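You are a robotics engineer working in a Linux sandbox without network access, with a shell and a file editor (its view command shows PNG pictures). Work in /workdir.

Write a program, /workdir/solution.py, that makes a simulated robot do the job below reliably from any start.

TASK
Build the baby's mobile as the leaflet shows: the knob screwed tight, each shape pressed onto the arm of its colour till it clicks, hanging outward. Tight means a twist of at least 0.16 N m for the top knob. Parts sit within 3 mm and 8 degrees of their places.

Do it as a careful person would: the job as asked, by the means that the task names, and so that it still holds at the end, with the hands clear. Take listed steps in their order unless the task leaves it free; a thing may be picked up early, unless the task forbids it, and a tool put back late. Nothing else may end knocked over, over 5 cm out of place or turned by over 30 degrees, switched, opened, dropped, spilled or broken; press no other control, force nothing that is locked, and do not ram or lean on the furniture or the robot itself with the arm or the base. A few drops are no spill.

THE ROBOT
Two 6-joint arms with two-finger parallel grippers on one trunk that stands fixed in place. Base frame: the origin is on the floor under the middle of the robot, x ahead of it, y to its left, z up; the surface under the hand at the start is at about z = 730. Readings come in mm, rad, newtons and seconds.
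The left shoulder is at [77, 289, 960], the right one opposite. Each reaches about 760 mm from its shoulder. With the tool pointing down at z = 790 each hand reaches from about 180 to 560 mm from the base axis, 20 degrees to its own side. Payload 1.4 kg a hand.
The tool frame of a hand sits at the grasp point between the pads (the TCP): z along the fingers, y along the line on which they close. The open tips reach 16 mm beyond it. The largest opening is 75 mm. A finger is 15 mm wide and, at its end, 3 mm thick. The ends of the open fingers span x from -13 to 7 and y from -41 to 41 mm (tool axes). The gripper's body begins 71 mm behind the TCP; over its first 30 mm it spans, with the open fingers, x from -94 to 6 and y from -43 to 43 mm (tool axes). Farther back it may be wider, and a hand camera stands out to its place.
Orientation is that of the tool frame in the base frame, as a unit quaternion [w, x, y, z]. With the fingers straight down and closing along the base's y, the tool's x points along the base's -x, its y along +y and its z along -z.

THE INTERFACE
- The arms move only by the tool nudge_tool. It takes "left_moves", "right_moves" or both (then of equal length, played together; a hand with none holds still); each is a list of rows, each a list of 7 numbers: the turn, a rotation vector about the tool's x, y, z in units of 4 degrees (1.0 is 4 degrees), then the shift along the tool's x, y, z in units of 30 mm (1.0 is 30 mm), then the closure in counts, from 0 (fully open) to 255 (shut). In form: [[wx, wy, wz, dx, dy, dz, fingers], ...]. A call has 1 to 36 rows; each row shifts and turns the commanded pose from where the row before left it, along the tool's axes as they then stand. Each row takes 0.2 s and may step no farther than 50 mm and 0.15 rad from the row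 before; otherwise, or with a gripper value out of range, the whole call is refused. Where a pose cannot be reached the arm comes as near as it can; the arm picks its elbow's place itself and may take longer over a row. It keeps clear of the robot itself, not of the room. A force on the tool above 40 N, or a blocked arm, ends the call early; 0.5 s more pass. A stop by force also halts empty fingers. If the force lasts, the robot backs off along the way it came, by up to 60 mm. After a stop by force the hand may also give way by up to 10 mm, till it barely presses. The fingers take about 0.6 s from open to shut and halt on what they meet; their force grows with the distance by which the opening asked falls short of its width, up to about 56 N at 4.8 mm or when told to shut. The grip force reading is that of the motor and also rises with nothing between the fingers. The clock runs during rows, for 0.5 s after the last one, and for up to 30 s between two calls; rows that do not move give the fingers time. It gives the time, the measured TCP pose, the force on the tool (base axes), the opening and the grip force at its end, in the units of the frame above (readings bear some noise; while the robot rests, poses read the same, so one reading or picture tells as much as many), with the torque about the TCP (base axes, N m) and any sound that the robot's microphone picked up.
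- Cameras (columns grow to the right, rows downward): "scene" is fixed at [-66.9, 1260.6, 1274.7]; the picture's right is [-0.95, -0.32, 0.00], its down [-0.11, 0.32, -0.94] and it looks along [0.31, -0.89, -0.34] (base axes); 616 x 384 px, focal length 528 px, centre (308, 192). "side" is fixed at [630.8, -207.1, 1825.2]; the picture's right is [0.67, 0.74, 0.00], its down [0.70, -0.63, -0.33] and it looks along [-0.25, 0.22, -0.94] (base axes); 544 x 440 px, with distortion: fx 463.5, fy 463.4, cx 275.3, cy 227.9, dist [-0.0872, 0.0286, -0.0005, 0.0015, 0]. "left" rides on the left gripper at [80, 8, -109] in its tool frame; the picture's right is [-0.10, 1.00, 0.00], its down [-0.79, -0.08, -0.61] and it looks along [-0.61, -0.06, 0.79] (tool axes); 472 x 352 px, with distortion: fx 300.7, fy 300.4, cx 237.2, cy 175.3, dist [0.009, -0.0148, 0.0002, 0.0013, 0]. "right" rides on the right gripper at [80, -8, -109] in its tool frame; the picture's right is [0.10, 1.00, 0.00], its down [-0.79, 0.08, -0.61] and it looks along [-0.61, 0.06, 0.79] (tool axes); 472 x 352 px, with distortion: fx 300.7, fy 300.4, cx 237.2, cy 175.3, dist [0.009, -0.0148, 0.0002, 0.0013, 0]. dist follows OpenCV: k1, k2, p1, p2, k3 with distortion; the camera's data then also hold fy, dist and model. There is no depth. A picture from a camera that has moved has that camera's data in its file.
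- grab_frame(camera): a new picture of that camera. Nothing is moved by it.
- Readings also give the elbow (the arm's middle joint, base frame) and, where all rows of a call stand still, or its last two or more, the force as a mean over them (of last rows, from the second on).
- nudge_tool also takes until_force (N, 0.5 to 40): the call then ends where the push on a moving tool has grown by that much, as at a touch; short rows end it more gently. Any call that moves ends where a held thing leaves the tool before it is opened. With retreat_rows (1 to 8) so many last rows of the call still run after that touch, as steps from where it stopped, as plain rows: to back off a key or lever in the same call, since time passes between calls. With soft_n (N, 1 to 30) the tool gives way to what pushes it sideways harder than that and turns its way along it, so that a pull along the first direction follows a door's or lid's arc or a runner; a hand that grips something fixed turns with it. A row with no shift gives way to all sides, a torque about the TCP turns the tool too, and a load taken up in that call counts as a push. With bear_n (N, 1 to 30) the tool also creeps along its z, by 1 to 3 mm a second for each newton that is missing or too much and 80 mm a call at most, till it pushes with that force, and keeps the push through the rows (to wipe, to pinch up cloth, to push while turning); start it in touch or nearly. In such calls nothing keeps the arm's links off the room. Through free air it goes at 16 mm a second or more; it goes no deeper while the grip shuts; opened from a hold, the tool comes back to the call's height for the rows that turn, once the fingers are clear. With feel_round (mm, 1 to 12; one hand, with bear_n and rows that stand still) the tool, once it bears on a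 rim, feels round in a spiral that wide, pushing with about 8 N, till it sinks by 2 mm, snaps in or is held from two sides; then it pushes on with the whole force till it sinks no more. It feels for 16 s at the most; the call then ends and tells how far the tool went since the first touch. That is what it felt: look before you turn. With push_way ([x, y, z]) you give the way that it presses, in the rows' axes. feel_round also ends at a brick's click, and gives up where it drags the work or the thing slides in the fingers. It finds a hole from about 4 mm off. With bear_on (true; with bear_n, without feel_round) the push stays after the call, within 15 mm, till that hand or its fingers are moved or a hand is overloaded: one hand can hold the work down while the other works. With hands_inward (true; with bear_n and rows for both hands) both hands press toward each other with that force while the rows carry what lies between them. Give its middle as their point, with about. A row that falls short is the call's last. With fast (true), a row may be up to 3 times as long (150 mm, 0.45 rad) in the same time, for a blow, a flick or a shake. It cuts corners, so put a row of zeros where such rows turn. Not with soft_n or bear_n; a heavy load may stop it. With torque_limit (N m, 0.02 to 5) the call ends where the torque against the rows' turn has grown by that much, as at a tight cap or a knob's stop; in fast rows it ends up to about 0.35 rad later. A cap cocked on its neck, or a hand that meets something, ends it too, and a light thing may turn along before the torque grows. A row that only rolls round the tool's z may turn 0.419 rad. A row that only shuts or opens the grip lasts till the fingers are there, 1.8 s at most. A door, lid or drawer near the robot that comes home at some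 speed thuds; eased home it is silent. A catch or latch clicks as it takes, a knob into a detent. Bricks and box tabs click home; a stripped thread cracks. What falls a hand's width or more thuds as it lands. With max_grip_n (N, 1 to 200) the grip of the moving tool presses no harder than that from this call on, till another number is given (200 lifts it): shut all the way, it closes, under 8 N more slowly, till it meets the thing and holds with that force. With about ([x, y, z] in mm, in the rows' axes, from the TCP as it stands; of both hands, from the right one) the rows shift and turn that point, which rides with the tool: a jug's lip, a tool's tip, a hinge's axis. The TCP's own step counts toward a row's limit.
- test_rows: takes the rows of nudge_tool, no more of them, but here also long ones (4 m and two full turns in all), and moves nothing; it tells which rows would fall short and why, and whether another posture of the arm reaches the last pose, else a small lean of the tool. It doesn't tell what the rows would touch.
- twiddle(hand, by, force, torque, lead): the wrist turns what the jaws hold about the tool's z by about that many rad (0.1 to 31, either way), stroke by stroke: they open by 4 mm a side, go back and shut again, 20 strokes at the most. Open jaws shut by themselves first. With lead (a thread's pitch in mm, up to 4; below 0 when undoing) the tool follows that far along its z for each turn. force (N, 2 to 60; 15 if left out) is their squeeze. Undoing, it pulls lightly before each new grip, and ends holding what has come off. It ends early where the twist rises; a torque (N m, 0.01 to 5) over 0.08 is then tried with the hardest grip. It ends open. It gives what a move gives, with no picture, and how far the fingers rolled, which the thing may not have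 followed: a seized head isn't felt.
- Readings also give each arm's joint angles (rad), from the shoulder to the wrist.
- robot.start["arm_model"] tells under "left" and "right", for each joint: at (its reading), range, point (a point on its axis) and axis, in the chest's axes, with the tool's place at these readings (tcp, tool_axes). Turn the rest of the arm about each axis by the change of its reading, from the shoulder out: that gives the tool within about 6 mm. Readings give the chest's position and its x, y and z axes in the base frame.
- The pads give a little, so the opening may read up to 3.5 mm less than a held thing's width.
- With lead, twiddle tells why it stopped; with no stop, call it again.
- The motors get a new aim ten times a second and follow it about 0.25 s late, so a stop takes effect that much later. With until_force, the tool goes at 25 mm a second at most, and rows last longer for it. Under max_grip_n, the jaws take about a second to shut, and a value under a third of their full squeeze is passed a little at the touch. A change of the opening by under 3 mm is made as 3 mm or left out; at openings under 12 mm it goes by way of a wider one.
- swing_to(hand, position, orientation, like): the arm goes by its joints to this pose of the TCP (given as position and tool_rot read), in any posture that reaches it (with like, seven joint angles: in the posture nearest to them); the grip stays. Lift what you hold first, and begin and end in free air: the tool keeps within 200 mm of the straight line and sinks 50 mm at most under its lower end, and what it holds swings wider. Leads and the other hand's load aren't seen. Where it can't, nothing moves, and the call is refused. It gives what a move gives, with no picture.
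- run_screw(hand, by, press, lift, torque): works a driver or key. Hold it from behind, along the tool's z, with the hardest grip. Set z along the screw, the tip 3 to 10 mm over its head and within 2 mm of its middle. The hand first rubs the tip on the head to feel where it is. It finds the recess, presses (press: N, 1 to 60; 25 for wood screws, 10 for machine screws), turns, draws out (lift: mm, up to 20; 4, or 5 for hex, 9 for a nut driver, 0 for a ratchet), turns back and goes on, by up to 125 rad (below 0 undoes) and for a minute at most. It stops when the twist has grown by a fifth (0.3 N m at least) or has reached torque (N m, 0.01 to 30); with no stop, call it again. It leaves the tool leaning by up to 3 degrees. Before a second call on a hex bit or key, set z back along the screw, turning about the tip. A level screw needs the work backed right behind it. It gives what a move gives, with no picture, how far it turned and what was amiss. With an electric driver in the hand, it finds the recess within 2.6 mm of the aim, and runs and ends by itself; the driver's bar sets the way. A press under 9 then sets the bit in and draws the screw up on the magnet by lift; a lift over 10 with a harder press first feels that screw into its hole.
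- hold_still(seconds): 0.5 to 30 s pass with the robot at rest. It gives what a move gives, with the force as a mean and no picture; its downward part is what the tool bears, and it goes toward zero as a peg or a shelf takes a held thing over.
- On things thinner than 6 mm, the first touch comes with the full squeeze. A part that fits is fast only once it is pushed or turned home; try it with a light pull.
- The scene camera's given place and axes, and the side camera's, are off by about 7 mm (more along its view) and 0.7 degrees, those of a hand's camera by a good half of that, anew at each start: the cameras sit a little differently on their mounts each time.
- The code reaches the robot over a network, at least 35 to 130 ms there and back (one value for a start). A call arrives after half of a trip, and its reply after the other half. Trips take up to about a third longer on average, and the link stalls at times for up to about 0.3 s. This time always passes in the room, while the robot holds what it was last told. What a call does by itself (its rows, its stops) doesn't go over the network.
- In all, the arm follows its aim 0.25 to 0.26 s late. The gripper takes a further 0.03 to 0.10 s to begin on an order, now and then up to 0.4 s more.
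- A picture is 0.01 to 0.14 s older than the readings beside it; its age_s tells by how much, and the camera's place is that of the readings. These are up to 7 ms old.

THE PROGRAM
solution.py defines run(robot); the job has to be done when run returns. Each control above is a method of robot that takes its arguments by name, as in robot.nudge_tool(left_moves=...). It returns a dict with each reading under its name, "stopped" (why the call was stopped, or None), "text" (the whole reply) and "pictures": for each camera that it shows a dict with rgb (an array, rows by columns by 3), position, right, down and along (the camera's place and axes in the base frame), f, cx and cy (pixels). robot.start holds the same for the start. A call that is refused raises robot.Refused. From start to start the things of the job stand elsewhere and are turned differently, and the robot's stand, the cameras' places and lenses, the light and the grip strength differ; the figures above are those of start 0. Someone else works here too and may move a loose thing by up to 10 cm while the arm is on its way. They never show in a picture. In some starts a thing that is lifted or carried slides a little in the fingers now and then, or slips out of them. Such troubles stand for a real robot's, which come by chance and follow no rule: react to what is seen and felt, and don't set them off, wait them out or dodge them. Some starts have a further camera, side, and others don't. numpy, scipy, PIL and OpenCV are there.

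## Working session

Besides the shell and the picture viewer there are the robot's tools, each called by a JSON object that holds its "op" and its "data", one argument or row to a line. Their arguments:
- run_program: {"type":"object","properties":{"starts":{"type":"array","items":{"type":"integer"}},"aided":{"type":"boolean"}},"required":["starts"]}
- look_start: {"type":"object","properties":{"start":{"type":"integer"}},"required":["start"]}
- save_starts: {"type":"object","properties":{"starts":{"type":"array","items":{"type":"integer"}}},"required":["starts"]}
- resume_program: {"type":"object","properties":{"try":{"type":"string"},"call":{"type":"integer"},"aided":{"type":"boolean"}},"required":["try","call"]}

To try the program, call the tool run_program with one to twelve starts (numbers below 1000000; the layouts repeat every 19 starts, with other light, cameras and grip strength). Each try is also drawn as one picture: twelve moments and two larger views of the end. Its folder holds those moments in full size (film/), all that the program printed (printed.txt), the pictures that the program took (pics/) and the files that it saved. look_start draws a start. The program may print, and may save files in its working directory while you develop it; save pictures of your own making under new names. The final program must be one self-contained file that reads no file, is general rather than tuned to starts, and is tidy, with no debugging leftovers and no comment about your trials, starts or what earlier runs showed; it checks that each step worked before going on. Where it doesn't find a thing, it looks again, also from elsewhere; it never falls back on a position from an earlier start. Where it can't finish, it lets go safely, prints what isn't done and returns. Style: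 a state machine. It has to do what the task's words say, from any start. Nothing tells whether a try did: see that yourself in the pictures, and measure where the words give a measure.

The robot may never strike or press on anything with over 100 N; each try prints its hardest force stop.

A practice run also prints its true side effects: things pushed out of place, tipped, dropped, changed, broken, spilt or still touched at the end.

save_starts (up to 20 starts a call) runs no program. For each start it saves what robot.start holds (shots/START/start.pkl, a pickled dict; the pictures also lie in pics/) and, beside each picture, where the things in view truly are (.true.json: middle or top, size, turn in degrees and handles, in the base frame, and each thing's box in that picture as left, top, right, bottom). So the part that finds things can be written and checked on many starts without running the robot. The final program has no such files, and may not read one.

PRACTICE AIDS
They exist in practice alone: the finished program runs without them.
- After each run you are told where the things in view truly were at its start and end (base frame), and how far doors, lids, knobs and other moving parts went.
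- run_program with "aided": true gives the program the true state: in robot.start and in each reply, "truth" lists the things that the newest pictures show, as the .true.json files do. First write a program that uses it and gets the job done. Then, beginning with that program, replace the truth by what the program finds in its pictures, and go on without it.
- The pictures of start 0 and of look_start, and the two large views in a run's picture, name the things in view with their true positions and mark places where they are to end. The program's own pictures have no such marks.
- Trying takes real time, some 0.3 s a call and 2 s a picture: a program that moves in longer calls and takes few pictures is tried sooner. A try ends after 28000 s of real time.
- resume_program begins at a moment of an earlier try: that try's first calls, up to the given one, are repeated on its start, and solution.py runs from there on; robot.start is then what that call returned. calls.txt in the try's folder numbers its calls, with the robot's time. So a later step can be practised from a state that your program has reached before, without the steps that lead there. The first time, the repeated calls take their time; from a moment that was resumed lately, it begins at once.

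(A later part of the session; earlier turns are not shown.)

```bash
cd /workdir; for s in 13 10; do grep -B34 "doesn't click" runs/043_start$s/log.txt | grep -v 'settle\|look#\|vantage' | cut -c1-200; echo; done; ./lg 043_start13 "doesn't click" | grep -v 'settle\|vantage' | head -12 | cut -c1-220
```

```text
[510 981s] press 13 False ('foot', [299, 51, 760], -59.0, 0) ('mast', [295, 48, 856], -60.0, 3)
[512 981s] fit [ 0.35  0.07  1.14 -0.85 -1.89 -1.45] 0.14 [ 0.91 -1.55 11.02] mast [300.16  44.5 ] [-2.02 -1.69]
[513 984s] press 17 False ('foot', [299, 51, 760], -59.0, 0) ('mast', [295, 47, 856], -60.0, 3)
[515 984s] fit [ 0.42 -0.01  1.16 -0.01 -1.25 -0.45] 0.15 [-0.33 -2.76 15.01] mast [300.56  44.59] [-2.19 -2.21]
[516 986s] press 21 False ('foot', [299, 51, 760], -59.0, 0) ('mast', [295, 47, 856], -60.0, 4)
[518 986s] fit [ 0.02  0.07  0.53  0.07 -1.16  0.11] 0.17 [-2.42 -4.31 20.71] mast [300.38  45.33] [-2.24 -2.76]
[519 989s] press 25 False ('foot', [299, 51, 760], -59.0, 0) ('mast', [295, 46, 856], -60.0, 4)
[521 989s] fit [ 0.6   0.01  0.29 -0.93  0.13  0.22] 0.17 [-2.92 -4.98 21.47] mast [300.41  45.29] [-2.29 -2.99]
[522 992s] press 29 False ('foot', [299, 51, 760], -60.0, 0) ('mast', [295, 47, 856], -60.0, 4)
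[524 992s] fit [ 0.41  0.17 -0.2  -1.38  0.05  0.42] 0.17 [-2.83 -8.08 21.55] mast [300.37  45.3 ] [-2.37 -2.84]
[525 995s] press 33 False ('foot', [299, 51, 760], -60.0, 0) ('mast', [295, 47, 856], -60.0, 4)
[527 995s] fit [-0.02  0.46 -0.64 -1.2   0.03  0.65] 0.27 [-2.56 -7.78 23.2 ] mast [300.76  46.65] [-2.96 -3.05]
[528 998s] press 36 False ('foot', [299, 52, 760], -60.0, 0) ('mast', [294, 48, 856], -60.0, 4)
[530 998s] fit [-0.02  0.7  -0.7  -0.88  0.13  0.78] 0.28 [ -3.73 -10.98  30.2 ] mast [301.73  47.7 ] [-3.6  -3.35]
[533 1001s] fit [ 0.32 -0.06  0.01 -1.24 -0.02  0.21] 0.18 [-1.41 -6.38 20.6 ] mast [303.67  49.47] [-4.23 -3.67]
[536 1005s] fit [ 0.63 -1.97  1.23 -1.   -0.   -0.03] 0.36 [-2.72 -2.86 -3.66] mast [301.39  46.87] [-0.01 -1.27]
[536 1005s] click_on (fish): it doesn't click

[650 1167s] fit [-1.01 -0.68 19.47  1.1   0.22  0.24] 0.16 [-2.7  0.5  0.4] mast [321.81  44.73] [-0.02 -0.1 ]
[656 1176s] fit [ 0.    0.26 13.54 -0.    0.   -0.02] 0.14 [-1.8 -0.9 -1.9] mast [321.72  44.73] [-0.11 -0.05]
[657 1178s] peck 0 [ 1.23 -1.24  2.85 -1.68 -1.16 -0.02] [ 0.4 -0.4  2.9]
[659 1178s] fit [ 0.57 -0.24  2.65 -1.59 -1.28  0.53] 0.16 [ 0.4 -0.4  2.9] mast [321.47  44.63] [-0.01 -0.25]
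[660 1181s] press 5 False ('foot', [311, 46, 760], -172.0, 0) ('mast', [311, 46, 856], 71.0, 1)
[662 1181s] fit [-0.2  -0.02  1.52 -0.19 -0.16  1.83] 0.17 [ 3.1  -1.22  3.8 ] mast [321.65  45.07] [ 0.18 -0.55]
[663 1184s] press 9 False ('foot', [311, 47, 760], -172.0, 0) ('mast', [311, 46, 856], 70.0, 1)
[665 1184s] fit [-0.18 -0.03  1.45 -0.28  0.21  2.21] 0.16 [ 1.78 -4.5   7.88] mast [321.66  45.22] [ 0.28 -0.54]
[666 1187s] press 13 False ('foot', [311, 47, 760], -172.0, 0) ('mast', [311, 46, 856], 69.0, 1)
[668 1187s] fit [-0.08  0.05  1.53 -0.76  0.47  2.5 ] 0.17 [ 0.7  -5.09  9.93] mast [321.67  45.73] [-0.03 -0.56]
[669 1190s] press 17 False ('foot', [311, 47, 760], -172.0, 0) ('mast', [310, 46, 856], 68.0, 1)
[671 1190s] fit [ 0.74 -4.36  1.61 -0.81  0.17  0.31] 1.25 [-0.77 -7.1  11.3 ] mast [321.95  46.04] [-0.52 -0.36]
[674 1194s] fit [-0.46 -0.39  2.12  0.22 -0.21  2.11] 0.30 [-3.4  -5.55 11.01] mast [321.77  46.14] [ 0.01 -0.04]
[677 1198s] fit [ 0.53 -0.23  3.26  0.19 -2.53  0.99] 0.35 [-3.26 -0.37 -0.63] mast [321.62  46.1 ] [ 0.7  -0.58]
[677 1198s] click_on (sun): it doesn't click

[536 1005s] click_on (fish): it doesn't click
[536 1005s] == RECOVER fish real 1610 cpu 104
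[540 1011s] regain [0, (1611.674780730907)]
[540 1011s] == CHOOSE fish real 1638 cpu 107
[540 1011s] == LOCATE fish real 1638 cpu 107
[543 1021s] regain [0, (847.2722907591116)]
[545 1026s] regain [(246.1317243205103), (1572.7690060074592)]
[547 1031s] regain [(205.3332099533751), (1434.1754312028315)]
[549 1037s] regain [(194.86954387790846), (1427.6630596359553)]
[551 1041s] regain [0, (1595.3373369431565)]
[553 1046s] regain [(156.70998101331105), (1474.605541027859)]
[553 1046s] locate (fish): the mobile doesn't show as it was built
```

```bash
cd /workdir; cat > dev/z3.py <<'EOF'
import pickle,sys,glob
for run in sorted(glob.glob('runs/043_start*'),key=lambda s:int(s.split('start')[1])):
    C=pickle.load(open(run+'/calls.pkl','rb'))
    print(run[9:],[(n,name[:4],o['heard']) for n,name,kw,o in C if o.get('heard')], [ (n) for n,name,kw,o in C if 'heard' in o.get('text','') and not o.get('heard')])
EOF
python3 dev/z3.py | sed "s/'nudg', //g; s/'//g" | cut -c1-400; for s in 0 1 3 9 10 11 12 13 14 4 6 7; do echo "start $s"; awk '/== CLICK_ON/{p=$5;n=$1;l=""} /press /{f=$4;c=$5} /\] fit /{if(c!=""){sub(/.*fit \[/,"");split($0,a," ");l=l" "f":"a[3];c2=c;c=""}} /== (RELEASE|RECOVER)/{if(p!=""){print "  ",n,p,$4,c2,l;p=""}}' runs/043_start$s/log.txt; done | cut -c1-150
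```

```text
start0 [(555, snap), (611, snap), (873, snap), (948, snap)] []
start1 [(496, snap), (571, snap), (793, snap), (870, snap)] []
start3 [(488, snap), (545, snap), (690, snap), (860, snap), (1160, snap), (1350, snap)] []
start4 [(490, snap), (570, snap), (650, snap), (753, snap), (840, snap), (946, snap)] []
start6 [(489, snap), (604, snap), (691, snap), (778, thud), (876, snap)] []
start7 [(505, snap), (555, snap)] []
start9 [(556, snap), (614, snap), (967, snap), (1059, snap), (1146, snap)] []
start10 [(514, snap), (583, snap)] []
start11 [(480, snap), (534, snap), (694, snap), (769, snap), (867, snap)] []
start12 [(522, snap), (681, snap), (764, snap), (990, snap), (1271, snap)] []
start13 [(556, thud)] []
start14 [(476, snap), (558, snap), (683, snap), (1065, snap), (1142, snap), (1240, snap)] []
start 0
   [527 fish RELEASE True  5:1.5 9:1.21 13:0.83 17:-0.01
   [583 cloud RELEASE True  5:1.1 9:0.72 13:-0.42
   [655 moon RECOVER False  5:1.62 9:1.57
   [751 moon RECOVER False  13:17.36 5:1.75 9:1.57 13:2.09
   [838 moon RELEASE True  5:1.18 9:1.09 13:1.14 17:1.09 21:1.05 25:0.91 29:0.65 33:-0.5
   [927 star RELEASE True  5:1.47 9:0.63
start 1
   [476 cloud RELEASE True  5:1.05 9:0.8 13:-0.14
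   [540 fish RELEASE True  5:1.21 9:0.96 13:0.98 17:0.85 21:0.71 25:-0.01
   [614 sun RECOVER False  5:0.13
   [672 sun RECOVER False  5:0.64 9:0.53 13:1.14 17:1.59 21:1.03
   [752 sun RELEASE True  5:1.85 9:1.79 13:2.11 17:0.89 21:-0.88 25:0.15
   [843 moon RELEASE True  5:2.1 9:2.33 13:1.37 17:0.35 21:-0.36
   [956 star RECOVER False  5:-0.1 9:-1.52
   [1013 star RECOVER False  5:2.53 9:-0.56 13:-0.03 17:-0.02 21:-0.15 25:-1.62 29:0.08 33:1.6 36:-0.36
start 3
   [463 cloud RELEASE True  5:1.03 9:0.9 13:0.57 17:-0.2
   [519 fish RELEASE True  5:1.82 9:1.3 13:0.38
   [652 heart RELEASE True  5:1.46 9:1.41 13:1.32 17:1.29 21:1.13
   [755 star RECOVER False  5:2.73 9:1.84
   [817 star RELEASE True  5:1.45 9:1.07 13:0.53
   [1019 moon RECOVER False  5:1.39 9:0.98 13:-2.92
   [1128 moon RELEASE True  5:1.15 9:0.67 13:0.46 17:0.54 21:2.06
   [1240 sun RECOVER False  5:1.47 9:0.23
   [1301 sun RELEASE True  5:1.71 9:1.56 13:0.8
start 9
   [510 cloud RELEASE True  5:1.29 9:0.38 13:-0.2
   [584 fish RELEASE True  5:1.75 9:1.45 13:1.36 17:0.45
   [657 sun RECOVER False  5:1.13 9:1.06
   [828 sun RELEASE True  5:1.84 9:1.72 13:0.8
   [1041 star RELEASE True  5:1.24 9:0.28
   [1110 moon RELEASE True  5:1.96 9:1.12 13:0.46 17:1.32 21:0.38
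start 10
   [486 fish RELEASE True  5:1.47 9:1.2 13:1.1 17:0.29
   [542 cloud RELEASE True  5:1.18 9:0.93 13:0.94 17:-0.23
   [645 sun RECOVER False  5:1.52 9:1.45 13:1.53 17:1.61
   [726 sun RECOVER False  5:2.24 9:1.96 13:1.91 17:3.1 21:0.91 25:0.76 29:3.61 33:0.76
start 11
   [456 cloud RELEASE True  5:1.62 9:1.52 13:1.27 17:0.3
   [506 fish RELEASE True  5:1.48 9:1.34 13:1.2 17:1.23 21:0.37
   [593 heart RECOVER False  5:1.48 9:1.34 13:0.09
   [669 sun RELEASE True  5:1.33 9:1.27 13:1.29 17:0.24
   [743 moon RELEASE True  5:1.01 9:1.04 13:0.63
   [842 heart RELEASE True  5:1.62 9:1.32 13:1.03 17:0.72 21:-0.11
start 12
   [485 star RELEASE True  5:0.93 9:-0.14
   [550 heart RECOVER False  5:1.94 9:1.45 13:1.09 17:0.37
   [619 cloud RELEASE True  5:0.44 9:-0.44 13:0.71 17:0.49 21:-0.76
   [742 fish RELEASE True  5:1.73 9:1.27 13:0.11
   [824 heart RECOVER False  5:-1.61
   [880 heart RELEASE True  5:1.73 9:1.05 13:0.99 17:0.1
   [1058 moon RECOVER False  5:3.33
   [1199 moon RELEASE True  5:1.81 9:1.53 13:-4.65 17:0.42 21:1.57
start 13
   [479 fish RECOVER False  5:1.25 9:0.98 13:1.14 17:1.16 21:0.53 25:0.29 29:-0.2 33:-0.64 36:-0.7
start 14
   [450 fish RELEASE True  5:1.3 9:1.19 13:0.71 17:-0.16
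   [519 cloud RELEASE True  5:1.52 9:1.5 13:0.93 17:0.86 21:0.12
   [646 heart RELEASE True  5:1.39 9:1.63 13:1.53 17:1.57 21:1.47 25:1.15 29:-1.06 33:-1.07
   [797 moon RECOVER False  5:0.79 9:0.32 13:-0.37 17:-3.51 21:-8.86
   [836 moon RECOVER False  5:0.83 9:1.01 13:0.93 17:0.5 21:0.03 25:-0.33
   [904 moon RECOVER False 
   [960 moon RECOVER False  5:5.27 9:4.06 13:3.23 17:3.79 21:3.46 25:3.7 29:2.2
   [1007 moon RELEASE True  5:1.4 9:1.73 13:1.41 17:1.3 21:1.21 25:0.53 29:-0.13 33:0.06
   [1116 star RELEASE True  5:1.6 9:1.01 13:0.57
   [1206 sun RELEASE True  5:1.78 9:1.46 13:1.43 17:0.56 21:1.78 25:0.41 29:-0.55
start 4
   [461 cloud RELEASE True  5:1.75 9:1.52 13:0.16
   [535 fish RELEASE True  5:1.38 9:1.02 13:-0.06
   [625 heart RELEASE True  5:1.49 9:1.12 13:1.11 17:0.15
   [727 moon RELEASE True  5:1.44 9:1.34 13:1.26 17:0.3
   [820 star RELEASE True  5:1.27 9:-0.7
   [917 sun RELEASE True  5:1.45 9:1.36 13:1.26 17:0.19
start 6
   [444 star RELEASE True  5:1.74 9:0.19
   [568 fish RELEASE True  5:2.89 9:2.62 13:2.3 17:1.16
   [666 heart RELEASE True  5:1.57 9:1.42 13:1.51 17:0.38
   [756 cloud RECOVER True 
   [833 moon RELEASE True  5:1.35 9:1.01 13:0.66 17:-1.24
start 7
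   [479 cloud RELEASE True  5:1.22 9:1.17 13:1.03 17:0.04
   [533 fish RELEASE True  5:1.18 9:0.97 13:0.93 17:0.1
```

```bash
cd /workdir; f(){ echo "--- $1 $2-$3"; awk -v a=$2 -v b=$3 '{n=substr($1,2)+0; if(n>=a&&n<=b)print}' runs/043_start$1/log.txt | grep -v 'settle\|vantage' | sed 's/  */ /g; s/(.foot.*mast.,/ /; s/ [0-9]*s\]/]/; s/ [0-9.]*s / /' | cut -c1-190; }; f 0 668 680; f 1 626 637; f 3 772 784; f 3 1088 1095; f 3 1256 1266; f 12 1118 1124
```

```text
--- 0 668-680
[670] look#670 right moon:0.95/0 orange:0.88/2
[671] look#671 left board:0.98/1 foot:1.00/1 leaflet:0.94/1 star:0.81/0 pink:0.90/0 moon:0.89/8 orange:1.00/0 fish:1.00/1
[671] fit [ 0.15 0.13 12.12 0.09 -0.11 0.04] 0.16 [-2. -1.7 -3.9] mast [316.36 40.29] [ 0.63 -0.86]
[672] peck 0 [-0.46 1.08 4.95 0.18 0.67 0.07] [-1.7 -0.8 0.5]
[673] look#673 right moon:0.95/0 orange:0.94/3
[674] look#674 left board:0.97/0 foot:1.00/0 leaflet:0.93/0 star:0.82/0 pink:1.00/1 orange:1.00/8 moon:0.95/4 fish:0.97/0
[674] fit [0.07 0.29 5.36 0.31 0.53 0.25] 0.18 [-1.7 -0.8 0.5] mast [316.35 40.26] [ 0.54 -0.99]
[675] press 5 False   [349, 34, 856], -127.0, 1)
[676] look#676 right moon:0.94/0 pink:0.96/0 orange:0.96/5
[677] look#677 left board:1.00/0 foot:1.00/0 star:0.83/0 leaflet:0.97/0 pink:0.86/1 orange:1.00/25 moon:0.92/6
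[677] fit [ 0.11 -0.1 1.62 0.03 0.05 0.36] 0.20 [4.58 4.28 3.72] mast [316.64 40.27] [ 0.43 -0.85]
[678] press 9 False   [349, 35, 856], -128.0, 1)
[679] look#679 right moon:0.95/0 pink:1.00/0 orange:0.85/19 knob:0.80/1
[680] look#680 left board:1.00/0 star:0.89/0 foot:1.00/0 leaflet:0.96/0 pink:1.00/0 orange:0.98/16 moon:0.95/16
[680] fit [ 0.02 0.06 1.57 -0.1 -1.26 0.41] 0.20 [2.24 1.89 5.02] mast [316.63 40.34] [ 0.68 -0.44]
--- 1 626-637
[627] look#627 right sun:0.88/1 yellow:0.92/2 pink:0.87/1 orange:0.69/0 knob:0.89/0 cloud:0.84/1 fish:0.86/3
[628] look#628 left board:0.95/5 foot:0.94/1 mast:0.89/0 pink:0.96/2 orange:0.94/0 yellow:0.98/0 knob:0.90/0 star:0.93/0 heart:0.99/1 cloud:0.91/0 leaflet:1.00/0 sun:0.97/2
[628] fit [ 0.2 0.22 12.7 -0.08 -0.05 -0.18] 0.15 [-0.3 0. -0.7] mast [305.32 41.23] [0.33 0.13]
[629] peck 0 [-0.03 -0.23 2.17 -1.8 -1.29 -0.06] [-0.6 0.1 0.7]
[630] look#630 right sun:0.91/1 disc:0.80/15 yellow:0.85/2 pink:0.87/27 orange:0.81/7 cloud:0.72/7 fish:0.89/6
[631] look#631 left board:0.95/2 foot:0.96/2 star:0.88/0 heart:1.00/0 pink:0.96/2 orange:0.96/2 knob:0.94/0 yellow:0.97/2 leaflet:1.00/0 cloud:0.88/0 mast:0.83/0 sun:0.96/10
[631] fit [ 0.18 0.14 2.29 -1.85 -1.24 -0.15] 0.17 [-0.6 0.1 0.7] mast [305.14 41.37] [0.44 0.06]
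[632] press 5 False   [303, 47, 856], 14.0, 0)
[633] look#633 right sun:0.93/1 disc:0.71/5 yellow:0.86/19 pink:0.80/10 orange:0.77/10 knob:1.00/0 cloud:0.82/0 fish:0.93/13
[634] look#634 left board:0.93/1 foot:0.91/1 star:0.90/0 heart:1.00/0 leaflet:1.00/0 yellow:0.98/1 orange:0.97/0 knob:0.92/0 sun:0.99/4 mast:0.85/0 cloud:0.87/1 pink:0.93/6
[634] fit [ 2.06 4.82 0.13 -1.52 0.33 1.25] 1.12 [ 1.91 -0.22 3.62] mast [305.69 41.32] [-0.41 0.83]
[636] look#636 right sun:0.89/0 disc:0.69/18 yellow:0.76/11 pink:0.73/9 orange:0.70/3 cloud:0.80/13 fish:0.97/6
[637] look#637 left board:0.98/1 star:0.87/0 heart:1.00/0 leaflet:1.00/0 sun:0.91/11 yellow:0.95/0 orange:0.88/7 foot:0.86/6 knob:0.84/10 cloud:0.86/1 mast:0.90/4 pink:0.88/9
[637] fit [ 1.89 1.19 1.16 -0.94 0.18 0.49] 1.38 [ 2.12 -3.04 4.89] mast [305.93 41.1 ] [-0.99 1.48]
--- 3 772-784
[772] look#772 left board:0.94/0 moon:0.86/0 pink:0.95/2 leaflet:0.71/1 yellow:0.90/1 orange:0.91/0 knob:0.90/0 heart:0.91/1 star:0.98/0
[772] fit [ 0.1 0.59 12.56 0.05 -0.11 -0.04] 0.16 [ 1.7 -0.5 -1.1] mast [321.56 58.78] [-0.04 0.12]
[773] peck 0 [ 0.09 0.9 4.58 -1.39 -0.5 0.02] [-3. -1. 0.4]
[774] look#774 right star:0.92/1 disc:0.66/10 pink:0.72/5 orange:0.97/5 heart:0.86/7 fish:0.79/15 | MISS yellow/blue arm s0.60 f0.35 c0.91 x6 L178 sh0.43
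[775] look#775 left board:0.89/0 moon:0.83/0 leaflet:0.65/1 star:0.93/2 pink:0.79/9 yellow:0.98/12 orange:0.92/4 knob:0.89/4 heart:0.89/8
[775] fit [-0.7 0.09 5.8 -1.15 -1.11 -0.02] 0.63 [-3. -1. 0.4] mast [322.08 59.02] [ 0.14 -0.11]
[776] press 5 False   [323, 56, 856], -91.0, 0)
[777] look#777 right star:0.91/1 disc:0.73/8 pink:0.81/3 orange:0.95/3 heart:0.89/1 fish:0.75/11 | MISS yellow/blue arm s0.48 f0.45 c0.83 x14 L172 sh0.44
[778] look#778 left board:0.85/0 moon:0.80/0 leaflet:0.69/1 star:0.88/2 pink:0.89/4 yellow:0.83/21 orange:0.92/9 knob:0.80/3 heart:0.94/0
[778] fit [-1.29 0.34 2.73 -0.76 -0.82 0.97] 0.70 [-0.18 -1.71 4.93] mast [322.09 59.25] [ 0.07 -0.48]
[779] press 9 False   [323, 55, 856], -93.0, 1)
[780] look#780 right star:0.86/0 yellow:0.78/1 pink:0.85/4 orange:0.93/15 heart:0.84/13 fish:0.92/10 | MISS disc s0.49 f0.59 c0.53 x15 L120 sh0.60
[781] look#781 left board:0.93/0 moon:0.86/0 leaflet:0.72/1 star:0.97/7 yellow:0.90/2 heart:0.91/2 orange:0.90/3 pink:0.84/5 knob:0.93/1
[781] fit [-1.81 -3.94 1.84 -0.72 -0.82 -0.45] 1.95 [ 0.3 -2.26 5.25] mast [321.75 59.12] [ 0.22 -1.16]
[783] look#783 right star:0.90/0 disc:0.73/6 pink:0.83/4 orange:0.94/12 knob:0.94/0 fish:0.91/11 | MISS yellow/blue arm s0.52 f0.32 c0.67 x1 L153 sh0.30 | MISS heart s0.35 f0.53 c0.85 x26 L4
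[784] look#784 left board:0.84/0 moon:0.90/0 leaflet:0.79/0 star:0.90/3 yellow:0.74/19 pink:0.65/29 knob:0.87/3 orange:0.93/10 heart:0.90/1
[784] fit [-1.74 -2.32 3.29 -1.91 -0.82 2.63] 1.31 [-3.77 -2.21 5.32] mast [327.22 59.23] [-0.69 -1.55]
--- 3 1088-1095
[1088] look#1088 left moon:0.88/0 orange:0.79/11 knob:0.75/14
[1089] look#1089 right board:0.97/0 sun:1.00/0 leaflet:0.72/0 yellow:1.00/1 orange:0.92/20 moon:0.79/3 star:0.90/0
[1089] fit [ 0.63 0.74 0.98 -0.66 -1.45 -0.41] 0.25 [ 2.57 -2.11 6.29] mast [328.34 60.79] [ 0.35 -0.82]
[1090] press 13 False   [332, 55, 856], 21.0, 2)
[1091] look#1091 left moon:0.85/0 orange:0.76/2 knob:0.91/5
[1092] look#1092 right board:0.96/0 sun:0.99/0 leaflet:0.71/0 moon:0.66/22
[1092] fit [ 3.02 -5.33 -2.92 0.14 -0.47 -2.14] 0.43 [ 3.19 -2.11 8.96] mast [328.36 60.6 ] [ 0.86 -0.66]
[1094] look#1094 left moon:0.90/0 orange:0.90/13 knob:0.76/17
[1095] look#1095 right board:0.97/0 sun:1.00/0 leaflet:0.73/0 yellow:0.93/1 moon:0.88/15 star:0.81/4
[1095] fit [ 0.96 0.25 1.12 2.58 -2.18 1.71] 0.36 [ 4.88 -4.5 5.17] mast [328.09 61.06] [ 1.58 -0.8 ]
--- 3 1256-1266
[1256] look#1256 left sun:0.88/1 yellow:0.83/3 pink:0.61/0 orange:0.86/16 star:0.96/5 cloud:0.96/3 fish:0.94/5 heart:0.70/16
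[1257] look#1257 right foot:0.83/0 leaflet:0.98/0 yellow:0.93/1 pink:0.98/2 orange:0.86/23 disc:0.77/0 heart:0.83/2 knob:0.86/1 mast:0.93/1 sun:0.97/5 moon:0.89/1
[1257] fit [ 0.27 0.76 2.49 2.64 -0.77 0.01] 0.22 [-0.9 -0.2 2.2] mast [329.39 55.65] [0. 0.27]
[1258] press 5 False   [332, 53, 856], -4.0, 0)
[1259] look#1259 left sun:0.90/1 yellow:0.86/5 orange:0.77/7 knob:0.77/1 star:0.96/3 cloud:0.97/11 fish:0.89/2 heart:0.70/19 | MISS pink/teal arm s0.45 f0.51 c0.92 x6 L403 sh0.44
[1260] look#1260 right foot:0.74/2 pink:0.93/6 yellow:0.89/3 orange:0.86/12 knob:0.87/1 heart:0.79/2 leaflet:0.98/0 mast:0.90/0 sun:0.97/5 moon:0.96/1
[1260] fit [-0.53 0.31 1.47 0.89 -0.43 -0.77] 0.25 [1.21 1.4 2.86] mast [329.31 55.52] [0.12 0.57]
[1261] press 9 False   [331, 53, 856], -4.0, 0)
[1262] look#1262 left sun:0.88/0 yellow:0.76/8 pink:0.80/7 orange:0.86/5 knob:1.00/0 star:0.89/2 cloud:0.98/2 heart:0.61/15 | MISS fish s0.47 f0.73 c0.85 x21 L248 sh0.68
[1263] look#1263 right foot:0.75/0 yellow:0.89/2 disc:0.89/1 orange:0.94/1 leaflet:0.97/2 knob:0.85/0 sun:0.94/5 star:0.62/1 mast:0.91/1 moon:0.96/0 pink:0.97/15 heart:0.90/4
[1263] fit [ 1.39 -6.17 0.23 0.05 0.57 -4.94] 0.67 [1.12 2.94 5.4 ] mast [329.55 55.23] [0.18 0.15]
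[1265] look#1265 left sun:0.90/0 yellow:0.75/2 pink:0.65/21 orange:0.74/6 knob:1.00/1 star:0.85/1 cloud:0.94/7 heart:0.81/18 | MISS fish s0.60 f0.69 c0.84 x30 L230 sh0.64
[1266] look#1266 right foot:0.76/1 leaflet:0.98/0 yellow:0.97/7 disc:0.76/2 orange:0.95/1 knob:0.95/1 mast:0.86/5 sun:1.00/3 pink:0.94/8 moon:0.85/22 heart:0.90/1
[1266] fit [ 1.11 -5.89 -2.11 1.34 1.94 -2.88] 0.52 [0.92 4.14 5.92] mast [329.7 55.31] [-0.09 -0.64]
--- 12 1118-1124
[1118] look#1118 left board:1.00/0 moon:0.88/3 pink:0.67/7 orange:0.98/14
[1118] fit [ 0.11 -0.2 1.45 -1.89 1.06 0.55] 3.93 [-2.4 -1.1 1.3] mast [392.74 -28.26] [-0.95 1.76]
[1119] press 5 False   [382, -34, 856], 118.0, 0)
[1120] look#1120 right moon:0.86/0 orange:0.81/6 knob:0.84/1
[1121] look#1121 left board:1.00/1 moon:0.89/11
[1121] fit [-2.73 -3.9 3.33 1.16 -0.52 -0.36] 0.49 [-0.45 0.8 2.79] mast [392.9 -28.73] [-1.39 3.64]
[1123] look#1123 right moon:0.84/3 orange:0.78/2 knob:0.68/4
[1124] look#1124 left board:1.00/0 orange:1.00/14 moon:0.75/16 pink:0.79/1
[1124] fit [ 0.31 1.54 1.53 -1.24 -0.36 0.35] 0.50 [-3.23 -2.59 2.91] mast [392.46 -28.62] [-0.58 2.68]
```

```bash
cd /workdir; cat > ff <<'EOF'
#!/bin/bash
# ff RUN from to [look] : log lines between calls
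echo "--- $1 $2-$3"; awk -v a=$2 -v b=$3 '{n=substr($1,2)+0; if(n>=a&&n<=b)print}' runs/$1/log.txt | grep -v "settle\|vantage\|near grasp$([ -z $4 ] && echo '\|look#')" | sed "s/  */ /g; s/('foot', //; s/) ('mast',//; s/ [0-9]*s\]/]/; s/ [0-9.]*s / /; s/ real [0-9]* cpu [0-9]*//" | cut -c1-${5:-170}
EOF
chmod +x ff; ./ff 043_start1 1020 1062; ./ff 043_start10 745 783; ./ff 043_start14 795 830; grep "== PICK moon" runs/043_start14/log.txt
```

```text
--- 043_start1 1020-1062
[1023] fit [-0.15 -0.44 13.28 -0.15 -0.02 -0.27] 0.16 [ 0.9 0. -3.9] mast [308.29 42.58] [0.18 0.78]
[1024] peck 0 [ 0.83 -0.04 2.48 1.72 -1.31 -0.17] [ 0.3 -2.4 0. ]
[1026] fit [-0.09 -1.77 3.19 1.88 -0.17 -1.62] 1.17 [ 0.3 -2.4 0. ] mast [308.26 42.83] [0.13 0.63]
[1027] press 5 False [304, 50, 760], -28.0, 0 [304, 50, 856], 90.0, 0)
[1029] fit [-0.62 -1.64 2.53 1. -0.4 -0.3 ] 0.92 [-1.98 2.3 1.52] mast [308.35 43.04] [-0.14 0.01]
[1030] press 9 False [304, 50, 760], -28.0, 0 [304, 49, 856], 91.0, 1)
[1032] fit [-0.85 0.07 -0.56 0.62 1.03 -0.18] 0.22 [-3.92 -1.36 7.03] mast [308.45 43.03] [-0.23 -0.45]
[1033] press 13 False [304, 50, 760], -28.0, 0 [303, 49, 856], 92.0, 1)
[1035] fit [-0.76 1.31 -0.03 0.75 0.35 -0.74] 0.32 [-2.69 -3.2 5.28] mast [308.57 43.25] [-0.44 -0.52]
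[1036] press 17 False [304, 50, 760], -28.0, 0 [303, 49, 856], 92.0, 1)
[1038] fit [-0.78 1.41 -0.02 0.56 0.36 -0.78] 0.31 [-2.42 -2.8 5.26] mast [308.47 43.43] [-0.45 -0.51]
[1039] press 21 False [304, 50, 760], -28.0, 0 [304, 49, 856], 92.0, 1)
[1041] fit [-1.71 1.13 -0.15 0.89 0.44 -0.68] 0.20 [-2.52 -2.53 5.22] mast [308.6 44.36] [-0.66 -1.07]
[1042] press 25 False [304, 50, 760], -28.0, 0 [304, 49, 856], 92.0, 1)
[1044] fit [-0.97 0.47 -1.62 1.22 1.09 -1.19] 0.23 [-2.1 -2.18 5.15] mast [308.67 43.76] [-0.53 -0.69]
[1045] press 29 False [304, 50, 760], -28.0, 0 [304, 49, 856], 92.0, 1)
[1047] fit [-0.89 1.11 0.08 0.82 0.31 -0.98] 0.29 [-2.5 -2.55 4.81] mast [308.58 43.79] [-0.47 -0.59]
[1048] press 33 False [304, 50, 760], -28.0, 0 [304, 49, 856], 92.0, 1)
[1050] fit [-1.77 2.66 1.6 0.18 -0.36 -1.45] 1.31 [-2.15 -1.91 5.22] mast [308.38 45.8 ] [-1.11 -0.73]
[1051] press 36 False [305, 50, 760], -28.0, 0 [304, 49, 856], 92.0, 1)
[1053] fit [-0.76 0.07 -0.36 1.13 0.56 -1.35] 0.17 [-2.13 -2.21 4.62] mast [308.57 44.05] [-0.49 -0.66]
[1056] fit [-2.37 -3.45 16.64 -3.21 2.85 -1.5 ] 0.18 [-0.71 1.24 -1.47] mast [308.36 43.97] [0.22 0.35]
[1059] fit [-2.19 -7.75 34.32 -8.11 4.17 -2.65] 0.24 [-0.53 -2.29 -0.71] mast [307.33 43.04] [2.08 2.19]
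[1059] click_on (star): it doesn't click
[1059] == RECOVER star
--- 043_start10 745-783
[746] fit [-0.88 -1.2 13.58 -0.07 0.02 0.5 ] 0.20 [-0.5 1. -1.5] mast [322.3 44.65] [ 0.04 -0.21]
[751] fit [ 0.37 0.21 12.91 -0.13 -0.05 0.06] 0.19 [-0.4 -1.2 0.4] mast [322.37 44.69] [ 0.02 -0.21]
[752] peck 0 [ 0.62 0.45 3.86 -1.28 -1.37 -0.09] [-2.1 0.1 -2.3]
[754] fit [ 0.51 0.24 3.85 -0.98 -1.44 0.14] 0.21 [-2.1 0.1 -2.3] mast [322.27 45.07] [ 0.25 -0.26]
[755] press 5 False [311, 47, 760], -172.0, 0 [312, 46, 856], 71.0, 1)
[757] fit [ 0.08 0.18 2.24 -0.15 -0.49 0.24] 0.22 [0.35 0.24 4.75] mast [322.33 44.95] [ 0.25 -0.44]
[758] press 9 False [311, 47, 760], -172.0, 0 [312, 46, 856], 72.0, 1)
[760] fit [-0.03 0.11 1.96 -0.07 0.28 -1.02] 0.22 [-2.31 -3.03 8.47] mast [322.12 45.15] [-0.17 -0.36]
[761] press 13 False [311, 47, 760], -172.0, 0 [312, 46, 856], 72.0, 1)
[763] fit [ 0.01 0.09 1.91 -0.56 0.46 -1.33] 0.22 [-3.34 -4.52 7.95] mast [321.8 45.47] [-0.07 -0.36]
[764] press 17 False [311, 47, 760], -172.0, 0 [312, 47, 856], 73.0, 1)
[766] fit [ 2.37 -0.45 3.1 -1.11 0.77 -0.93] 1.39 [-2.43 -6.58 13.9 ] mast [320.83 45.79] [ 0.05 -0.1 ]
[767] press 21 False [311, 48, 760], -172.0, 0 [313, 49, 856], 73.0, 1)
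[769] fit [ 2.64 -0.66 0.91 -1.3 0.95 -0.64] 0.45 [ -6.9 -16.71 21.17] mast [320.44 45.51] [0.9 1.52]
[770] press 25 False [312, 48, 760], -171.0, 0 [314, 51, 856], 72.0, 2)
[772] fit [ 1.83 -0.58 0.76 -1.68 -0.34 -0.26] 0.54 [ -8.74 -20.64 26.21] mast [320.07 45.63] [1.8 1.97]
[773] press 29 False [312, 49, 760], -171.0, 0 [315, 51, 856], 71.0, 3)
[775] fit [ 0.35 0.65 3.61 -0.35 0.97 -0.3 ] 1.53 [ -8.93 -21.43 28.14] mast [319.9 45.71] [1.35 1.81]
[776] press 33 False [312, 49, 760], -171.0, 0 [315, 52, 856], 71.0, 3)
[778] fit [ 3.13 -0.56 0.76 -1.11 0.54 -0.51] 0.60 [ -6.92 -20.14 30.64] mast [320.62 47.15] [1.52 1.93]
[779] nudge_tool stopped in row 3 (right hand): the force on the tool passed its limit at 41 N (the readings are from after the stop); the commanded pose is now the measu
[779] click_on (sun): the right hand was stopped: stopped in row 3 (right hand): the force on the tool passed its limit at 41 N (the readings are from after the stop); th
[779] == RECOVER sun
[782] regain [0, np.float64(1238.2955188809483)]
--- 043_start14 795-830
[797] == CLICK_ON moon
[803] fit [ 0.02 -0.35 15.44 0.14 0.1 0.04] 0.11 [-1.8 -2.3 -1.9] mast [297.82 38.64] [-0.12 0.03]
[807] fit [ 0.69 0.29 13.92 0.02 -0.15 -0.01] 0.10 [1.1 2.2 1. ] mast [297.8 38.69] [-0.1 -0. ]
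[810] fit [ 0.41 0.05 13.1 0.08 0.13 -0.1 ] 0.10 [-0.2 -0.5 0.2] mast [297.73 38.71] [-0.02 -0.07]
[811] peck 0 [ 0.1 0.1 3.89 1.25 0.42 -0.15] [-1.8 -0.8 0.4]
[813] fit [0.35 0.39 4.35 1.36 0.51 0.12] 0.11 [-1.8 -0.8 0.4] mast [297.76 38.65] [-0.08 -0.12]
[814] press 5 False [277, 38, 760], 58.0, 0 [276, 38, 856], -58.0, 0)
[816] fit [-0.23 0.27 0.79 0.77 0.08 0.64] 0.10 [3.33 4.41 5.16] mast [297.62 38.27] [-0.41 -0. ]
[817] press 9 False [277, 38, 760], 58.0, 0 [276, 37, 856], -59.0, 0)
[819] fit [-0.16 0.15 0.32 0.09 0.25 0.73] 0.11 [ 2.39 2.96 11.27] mast [297.55 37.52] [-0.49 -0.08]
[820] press 13 False [277, 38, 760], 58.0, 0 [277, 37, 856], -59.0, 1)
[822] fit [-0.03 -0.01 -0.37 -0.54 0.56 0.73] 0.11 [-0.7 4.03 18.09] mast [297.48 36.64] [-0.22 -0.13]
[823] press 17 False [277, 38, 760], 58.0, 0 [277, 37, 856], -60.0, 1)
[825] fit [-0.07 -0.24 -3.51 0.02 1.28 0.78] 0.12 [-2.3 4.07 21.92] mast [297.52 36.88] [-0.01 -0.85]
[826] press 21 False [277, 38, 760], 58.0, 0 [278, 35, 856], -61.0, 1)
[828] fit [-0.04 0.22 -8.86 0.3 2.45 1.03] 0.17 [-2.32 5.35 28.07] mast [297.73 37.25] [ 0.6 -1.85]
[829] nudge_tool stopped in row 8 (right hand): the force on the tool passed its limit at 42 N (the readings are from after the stop); the commanded pose is now the measu
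[829] click_on (moon): the right hand was stopped: stopped in row 8 (right hand): the force on the tool passed its limit at 42 N (the readings are from after the stop); t
[829] == RECOVER moon
[696 1265s] == PICK moon real 2257 cpu 155 right cost 5.6 w 18 [484. -30.] lean 10/10
[782 1453s] == PICK moon real 2710 cpu 177 right cost 2.5 w 18 seat lean 60/30
[889 1625s] == PICK moon real 3042 cpu 207 right cost 2.6 w 18 seat lean 60/31
[941 1764s] == PICK moon real 3248 cpu 247 right cost 2.5 w 18 seat lean 58/30
```

```bash
cd /workdir; cat dev/q2.py; dev/r.sh dev/q2.py 043_start1 1024 1060 star | cut -c1-220; dev/r.sh dev/show.py 043_start14 4 0.9 "812,813,821,822,827,828" None both
```

```text
run,a,b,name=sys.argv[1],int(sys.argv[2]),int(sys.argv[3]),TRUE[sys.argv[4]]
last=None
for n,nm,kw,o in pickle.load(open(f'runs/{run}/calls.pkl','rb')):
    T={t['name']:t for t in o.get('truth') or []}
    if a<=n<=b and nm!='grab_frame':
        s='left' if 'left_moves' in kw else 'right'
        print(n,s,len(kw.get(s+'_moves',[])),np.array(o[s+'_position']).round(),np.array(o[s+'_force']).round(),*((T[name]['centre'],T[name]['yaw'],T[name]['tilt']) if name in T else ()))
1024 right 2 [194.  -4. 954.] [ 0. -2.  0.] [210.0, -9.0, 899.0] -148.0 1
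1027 right 9 [196.  -7. 952.] [-2.  2.  1.] [210.0, -11.0, 898.0] -146.0 1
1030 right 8 [196. -10. 950.] [-4. -1.  7.] [211.0, -14.0, 897.0] -146.0 2
1033 right 9 [196. -12. 950.] [-3. -4.  5.] [211.0, -15.0, 896.0] -146.0 1
1036 right 8 [196. -11. 950.] [-3. -3.  5.] [211.0, -15.0, 896.0] -146.0 1
1039 right 8 [196. -11. 950.] [-2. -3.  4.] [212.0, -15.0, 896.0] -146.0 1
1042 right 7 [196. -11. 950.] [-2. -2.  5.] [212.0, -15.0, 896.0] -146.0 1
1045 right 9 [196. -11. 950.] [-2. -2.  5.] [212.0, -15.0, 896.0] -146.0 1
1048 right 7 [196. -11. 950.] [-2. -3.  6.] [212.0, -15.0, 896.0] -146.0 1
1051 right 8 [196. -11. 950.] [-2. -2.  5.] [212.0, -15.0, 896.0] -146.0 1
1054 right 21 [200.  -8. 969.] [-2.  3.  0.] [213.0, -7.0, 914.0] -146.0 6
1057 right 16 [202.   2. 991.] [-1. -0. -1.] [214.0, 5.0, 936.0] -148.0 9
1060 right 3 [202.   2. 992.] [ 0. -0. -1.] [214.0, 5.0, 937.0] -148.0 9
```

View /workdir/v/a.png

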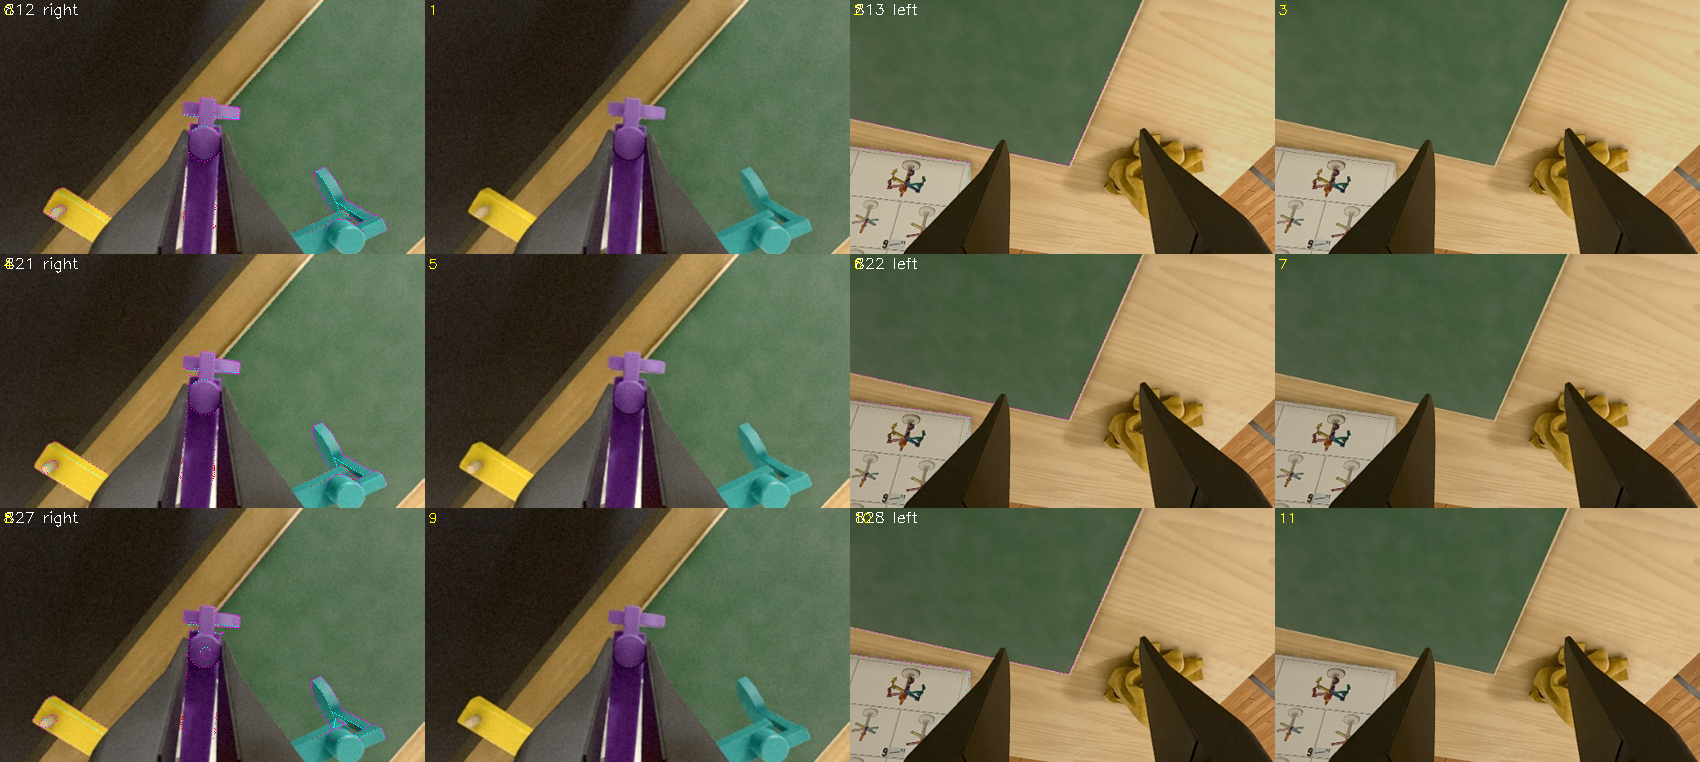

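```bash
cd /workdir; cat > dev/z4.py <<'EOF'
import re,glob
for run in sorted(glob.glob('runs/04[23]_start*'),key=lambda s:(int(s.split('start')[1]),s)):
    C=pickle.load(open(run+'/calls.pkl','rb'));M=[c for c in C if c[1]=='nudge_tool'];out=[]
    for i,(n,name,kw,o) in enumerate(M):
        if o.get('heard')=='snap':
            s='left' if 'left_moves' in kw else 'right';F=lambda o:np.array(o.get(s+'_mean force',o[s+'_force']))
            out.append('%.0f>%.0f(%.0f)'%(F(M[i-1][3])[2],F(o)[2],norm(F(o)[:2])))
    print(run[5:],' '.join(out))
print(LOWEST,HIGHEST)
for run,a,b in (('043_start1',1024,1060),('043_start14',811,829),('043_start10',752,779)):
  for n,nm,kw,o in pickle.load(open(f'runs/{run}/calls.pkl','rb')):
    if a<=n<=b and nm!='grab_frame' and n%2==0:
        s='left' if 'left_moves' in kw else 'right';w,x,y,z=o[s+'_tool_rot']
        print(n,arm_joints(s,frame(o[s+'_position'],Rotation.from_quat([x,y,z,w]).as_matrix())),np.array(o[s+'_position']).round(),np.array(o[s+'_wrist_torque']),o[s+'_opening'])
EOF
dev/r.sh dev/z4.py; cat src/b_kin.py
```

```text
042_start0 7>10(6) 11>16(3)
043_start0 10>15(2) 9>9(5) 20>21(14) 6>11(4)
043_start1 7>9(3) 21>22(6) 12>18(10) 11>15(4)
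042_start2 20>23(8) 10>14(4) 2>6(5) 12>15(8) 12>16(2) 8>13(5)
042_start3 11>15(4) 12>16(4) 15>18(13) 10>12(7)
043_start3 9>15(1) 8>13(5) 14>17(10) 9>14(6) 13>18(2) 10>10(4)
042_start4 
043_start4 8>7(3) 7>11(1) 9>14(7) 8>12(2) 3>7(2) 13>18(8)
042_start5 7>9(2) 7>11(3) 23>23(14) 15>18(2) 5>9(4) 15>19(10)
042_start6 17>21(3) 12>16(3) 12>13(8) 9>12(7) 7>10(3)
043_start6 5>7(3) 10>15(3) 8>11(3) 8>12(1)
042_start7 12>16(4) 12>14(3) 24>29(23) 14>18(9)
043_start7 9>13(1) 11>15(5)
042_start8 17>21(10) 10>15(4) 11>16(4) 4>9(3)
043_start9 8>13(1) 11>18(7) 9>11(6) 4>7(2) 9>12(4)
043_start10 12>16(3) 10>15(6)
043_start11 11>15(3) 14>19(6) 10>12(6) 5>9(3) 15>20(8)
043_start12 3>5(5) 11>17(4) 6>8(2) 11>14(7) 15>20(13)
043_start13 
043_start14 11>16(5) 15>19(4) 18>25(11) 24>37(9) 9>9(3) 25>28(17)
[-2.   -1.3   0.5  -1.54  0.04 -2.06] [2.   2.05 2.95 1.54 3.11 2.06]
1024 [ 1.56 -0.24  2.82 -0.72  2.56  0.3 ] [194.  -4. 954.] [ 0.02 -0.02  0.04] 16.9
1030 [ 1.53 -0.28  2.87 -0.78  2.5   0.3 ] [196. -10. 950.] [-0.04 -0.02 -0.01] 16.9
1036 [ 1.53 -0.29  2.87 -0.77  2.49  0.3 ] [196. -11. 950.] [ 0.02 -0.11 -0.03] 16.9
1042 [ 1.53 -0.29  2.87 -0.76  2.49  0.3 ] [196. -11. 950.] [ 0.01 -0.11 -0.05] 16.9
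1048 [ 1.53 -0.29  2.87 -0.76  2.49  0.3 ] [196. -11. 950.] [ 0.01 -0.1  -0.03] 16.9
1054 [ 1.51 -0.34  2.85 -0.75  2.48  0.32] [200.  -8. 969.] [-0.1   0.   -0.01] 16.9
1060 [ 1.53 -0.3   2.82 -0.87  2.55  0.3 ] [202.   2. 992.] [-0.07  0.06  0.03] 16.9
814 [0.91 0.49 1.43 1.14 1.04 1.87] [224. 108. 968.] [-0.15 -0.11  0.01] 16.9
820 [0.91 0.47 1.48 1.09 1.05 1.88] [227. 106. 965.] [-1.15 -0.88  0.  ] 16.9
826 [0.89 0.46 1.52 1.05 1.04 1.91] [231. 102. 959.] [-1.68 -1.3  -0.08] 16.9
752 [ 0.71 -0.5   2.53  0.07  1.32 -0.06] [278. -62. 981.] [ 0.01 -0.03  0.  ] 16.4
758 [ 0.71 -0.52  2.57  0.01  1.32 -0.06] [277. -62. 977.] [-0.13  0.09  0.01] 16.4
764 [ 0.7  -0.5   2.58 -0.    1.3  -0.07] [278. -60. 973.] [-0.09  0.07 -0.09] 16.4
770 [ 0.73 -0.46  2.57 -0.04  1.32 -0.08] [281. -52. 971.] [0.01 0.17 0.02] 16.4
776 [ 0.75 -0.45  2.6  -0.1   1.34 -0.07] [279. -47. 964.] [0.08 0.16 0.05] 16.4
# ---------------------------------------------------------------------------------------------------------------------
# The arms

SIDES = {"left": 1, "right": -1}
OTHER = {"left": "right", "right": "left"}
SHOULDERS = {side: np.array([60.0, 300.0 * sign, 960.0]) for side, sign in SIDES.items()}
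SHOULDER_OFFSET, UPPER_ARM, FOREARM, ELBOW_KINK, WRIST_LINK = 20.0, 264.0, np.hypot(60, 245), np.arctan2(60, 245), 74.0
WRIST_TO_TCP = np.array([44.0, 0.0, 166.3])
LINK_MASSES = np.array([1.4, 1.0, 0.47, 0.4, 0.6])
# The elbow stops short of its full stretch, where the force reading is of no use.
LOWEST = np.array([-2.0, -1.3, 0.5, -1.536, 0.035, -2.059])
HIGHEST = np.array([2.0, 2.05, 2.95, 1.536, 3.107, 2.059])
FULL_OPENING = 75.0


def arm_chain(side, joints):
    """A point on each joint's axis, the axes, and the tool's pose."""
    sign = SIDES[side]
    out = np.array([np.cos(joints[0]), -sign * np.sin(joints[0]), 0])
    across = np.array([-out[1], out[0], 0])
    pitch = joints[1] + joints[2] + joints[3]
    angles = np.array([joints[1], joints[1] + joints[2] - ELBOW_KINK, pitch, pitch + np.pi / 2])
    upper, fore, link, swivel = np.sin(angles)[:, None] * out + np.cos(angles)[:, None] * UP
    steps = [SHOULDERS[side], SHOULDER_OFFSET * out, UPPER_ARM * upper, FOREARM * fore, WRIST_LINK * link, 0 * UP]
    points = np.cumsum(steps, 0)
    z = link * np.sin(joints[4]) - sign * across * np.cos(joints[4])
    y = across * np.sin(joints[4]) + sign * link * np.cos(joints[4])
    cos, sin = np.cos(joints[5]), sign * np.sin(joints[5])
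    turn = np.stack([swivel * cos - y * sin, y * cos + swivel * sin, z], 1)
    axes = np.array([-sign * UP, across, across, across, -sign * swivel, -sign * z])
    return points, axes, frame(points[5] + turn @ WRIST_TO_TCP, turn)


def tool_pose(side, joints):
    return arm_chain(side, joints)[2]


def arm_joints(side, poses):
    """The joint angles for one pose of the tool or for an array of them; NaN where it is out of reach."""
    sign = SIDES[side]
    x, z = poses[..., :3, 0], poses[..., :3, 2]
    wrist = poses[..., :3, 3] - poses[..., :3, :3] @ WRIST_TO_TCP - SHOULDERS[side]
    heading = np.arctan2(wrist[..., 1], wrist[..., 0])
    cos, sin = np.cos(heading), np.sin(heading)
    pitch = np.arctan2(z[..., 0] * cos + z[..., 1] * sin, z[..., 2]) % (2 * np.pi)
    swivel = np.stack([np.cos(pitch) * cos, np.cos(pitch) * sin, -np.sin(pitch)], -1)
    sideways = np.arccos(np.clip(sign * (z[..., 0] * sin - z[..., 1] * cos), -1, 1))
    roll = np.arctan2(-sign * np.sum(np.cross(z, swivel) * x, -1), np.sum(swivel * x, -1))
    out = np.hypot(wrist[..., 0], wrist[..., 1]) - SHOULDER_OFFSET - WRIST_LINK * np.sin(pitch)
    up = wrist[..., 2] - WRIST_LINK * np.cos(pitch)
    bend = (out ** 2 + up ** 2 - UPPER_ARM ** 2 - FOREARM ** 2) / (2 * UPPER_ARM * FOREARM)
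    bend = np.arccos(np.where(np.abs(bend) < 1, bend, np.nan))
    lean = np.arctan2(out, up) - np.arctan2(FOREARM * np.sin(bend), UPPER_ARM + FOREARM * np.cos(bend))
    return np.stack([-sign * heading, lean, bend + ELBOW_KINK, pitch - lean - bend - ELBOW_KINK, sideways, roll], -1)


def leeway(joints):
    """How far the joints are from their nearest limit; below zero if they are beyond it."""
    return np.nan_to_num(np.minimum(joints - LOWEST, HIGHEST - joints).min(-1), nan=-1.0)


def weight_torques(side, joints):
    """The torques (N m) of the arm's own weight about its joints."""
    points, axes, tool = arm_chain(side, joints)
    centres = np.vstack([(points[1:4] + points[2:5]) / 2, points[4], points[4] + 70 * tool[:3, 2]])
    beyond = np.triu(np.ones((6, 5)), -1) * LINK_MASSES
    moment = beyond @ centres - beyond.sum(1)[:, None] * points
    return 9.81e-3 * (moment[:, 0] * axes[:, 1] - moment[:, 1] * axes[:, 0])


def camera_mount(side):
    """The pose of a hand's camera in the tool frame, as built."""
    sign = SIDES[side]
    axes = np.array([[-0.0975 * sign, 0.9952, 0], [-0.7873, -0.077 * sign, -0.6118], [-0.609, -0.0595 * sign, 0.791]])
    return frame((80, 7.65 * sign, -109), Rotation.from_matrix(axes.T).as_matrix())
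```

```bash
cd /workdir; cat > dev/y1.py <<'EOF'
EXP_AT=lambda j:True
def experiment(j):
    rng=np.random.default_rng(int(j.cell.reply['left_position'][0]*10));out=[]
    for h in j.hands.values(): h.travel(PARKED,polite=True)
    for t in range(900):
        side=('left','right')[t%2];h=j.hands[side]
        while True:
            q=rng.uniform(LOWEST,HIGHEST);q[0]=rng.uniform(-.9,2.0)
            if t%3: q[2]=rng.uniform(2.4,3.05)
            T=tool_pose(side,q)
            if 745<T[2,3]<1150 and T[2,2]<0.35 and 100<T[0,3]<(420 if t%3 else 260) and abs(T[1,3])<600 and T[1,3]*SIDES[side]>-100: break
        q0=arm_joints(side,h.command);mid=np.array([q[0]*0.7,-0.1,1.7,q[3]*0.5+0.5,q[4],q[5]])
        Q=np.concatenate([np.linspace(q0,mid,9)[1:],np.linspace(mid,q,29)[1:]]);c=h.command;rows=[]
        for x in Q:
            T=tool_pose(side,x);s=between(c,T);rows.append([*(s[3:]/(4*DEGREE)).tolist(),*(s[:3]/30).tolist(),0]);c=T
        try: r=j.cell.robot.r.test_rows(**{side+'_moves':rows})
        except Exception as e: r={'text':'ERR '+str(e)}
        out.append((side,Q,{k:v for k,v in r.items() if k!='pictures'}))
        if t<3: _print(r['text'][:500])
    pickle.dump((out,j.cell.robot.start['arm_model']),open('tests.pkl','wb'))
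EOF
./mk.py dev/y1.py
```

```text
(no output)
```

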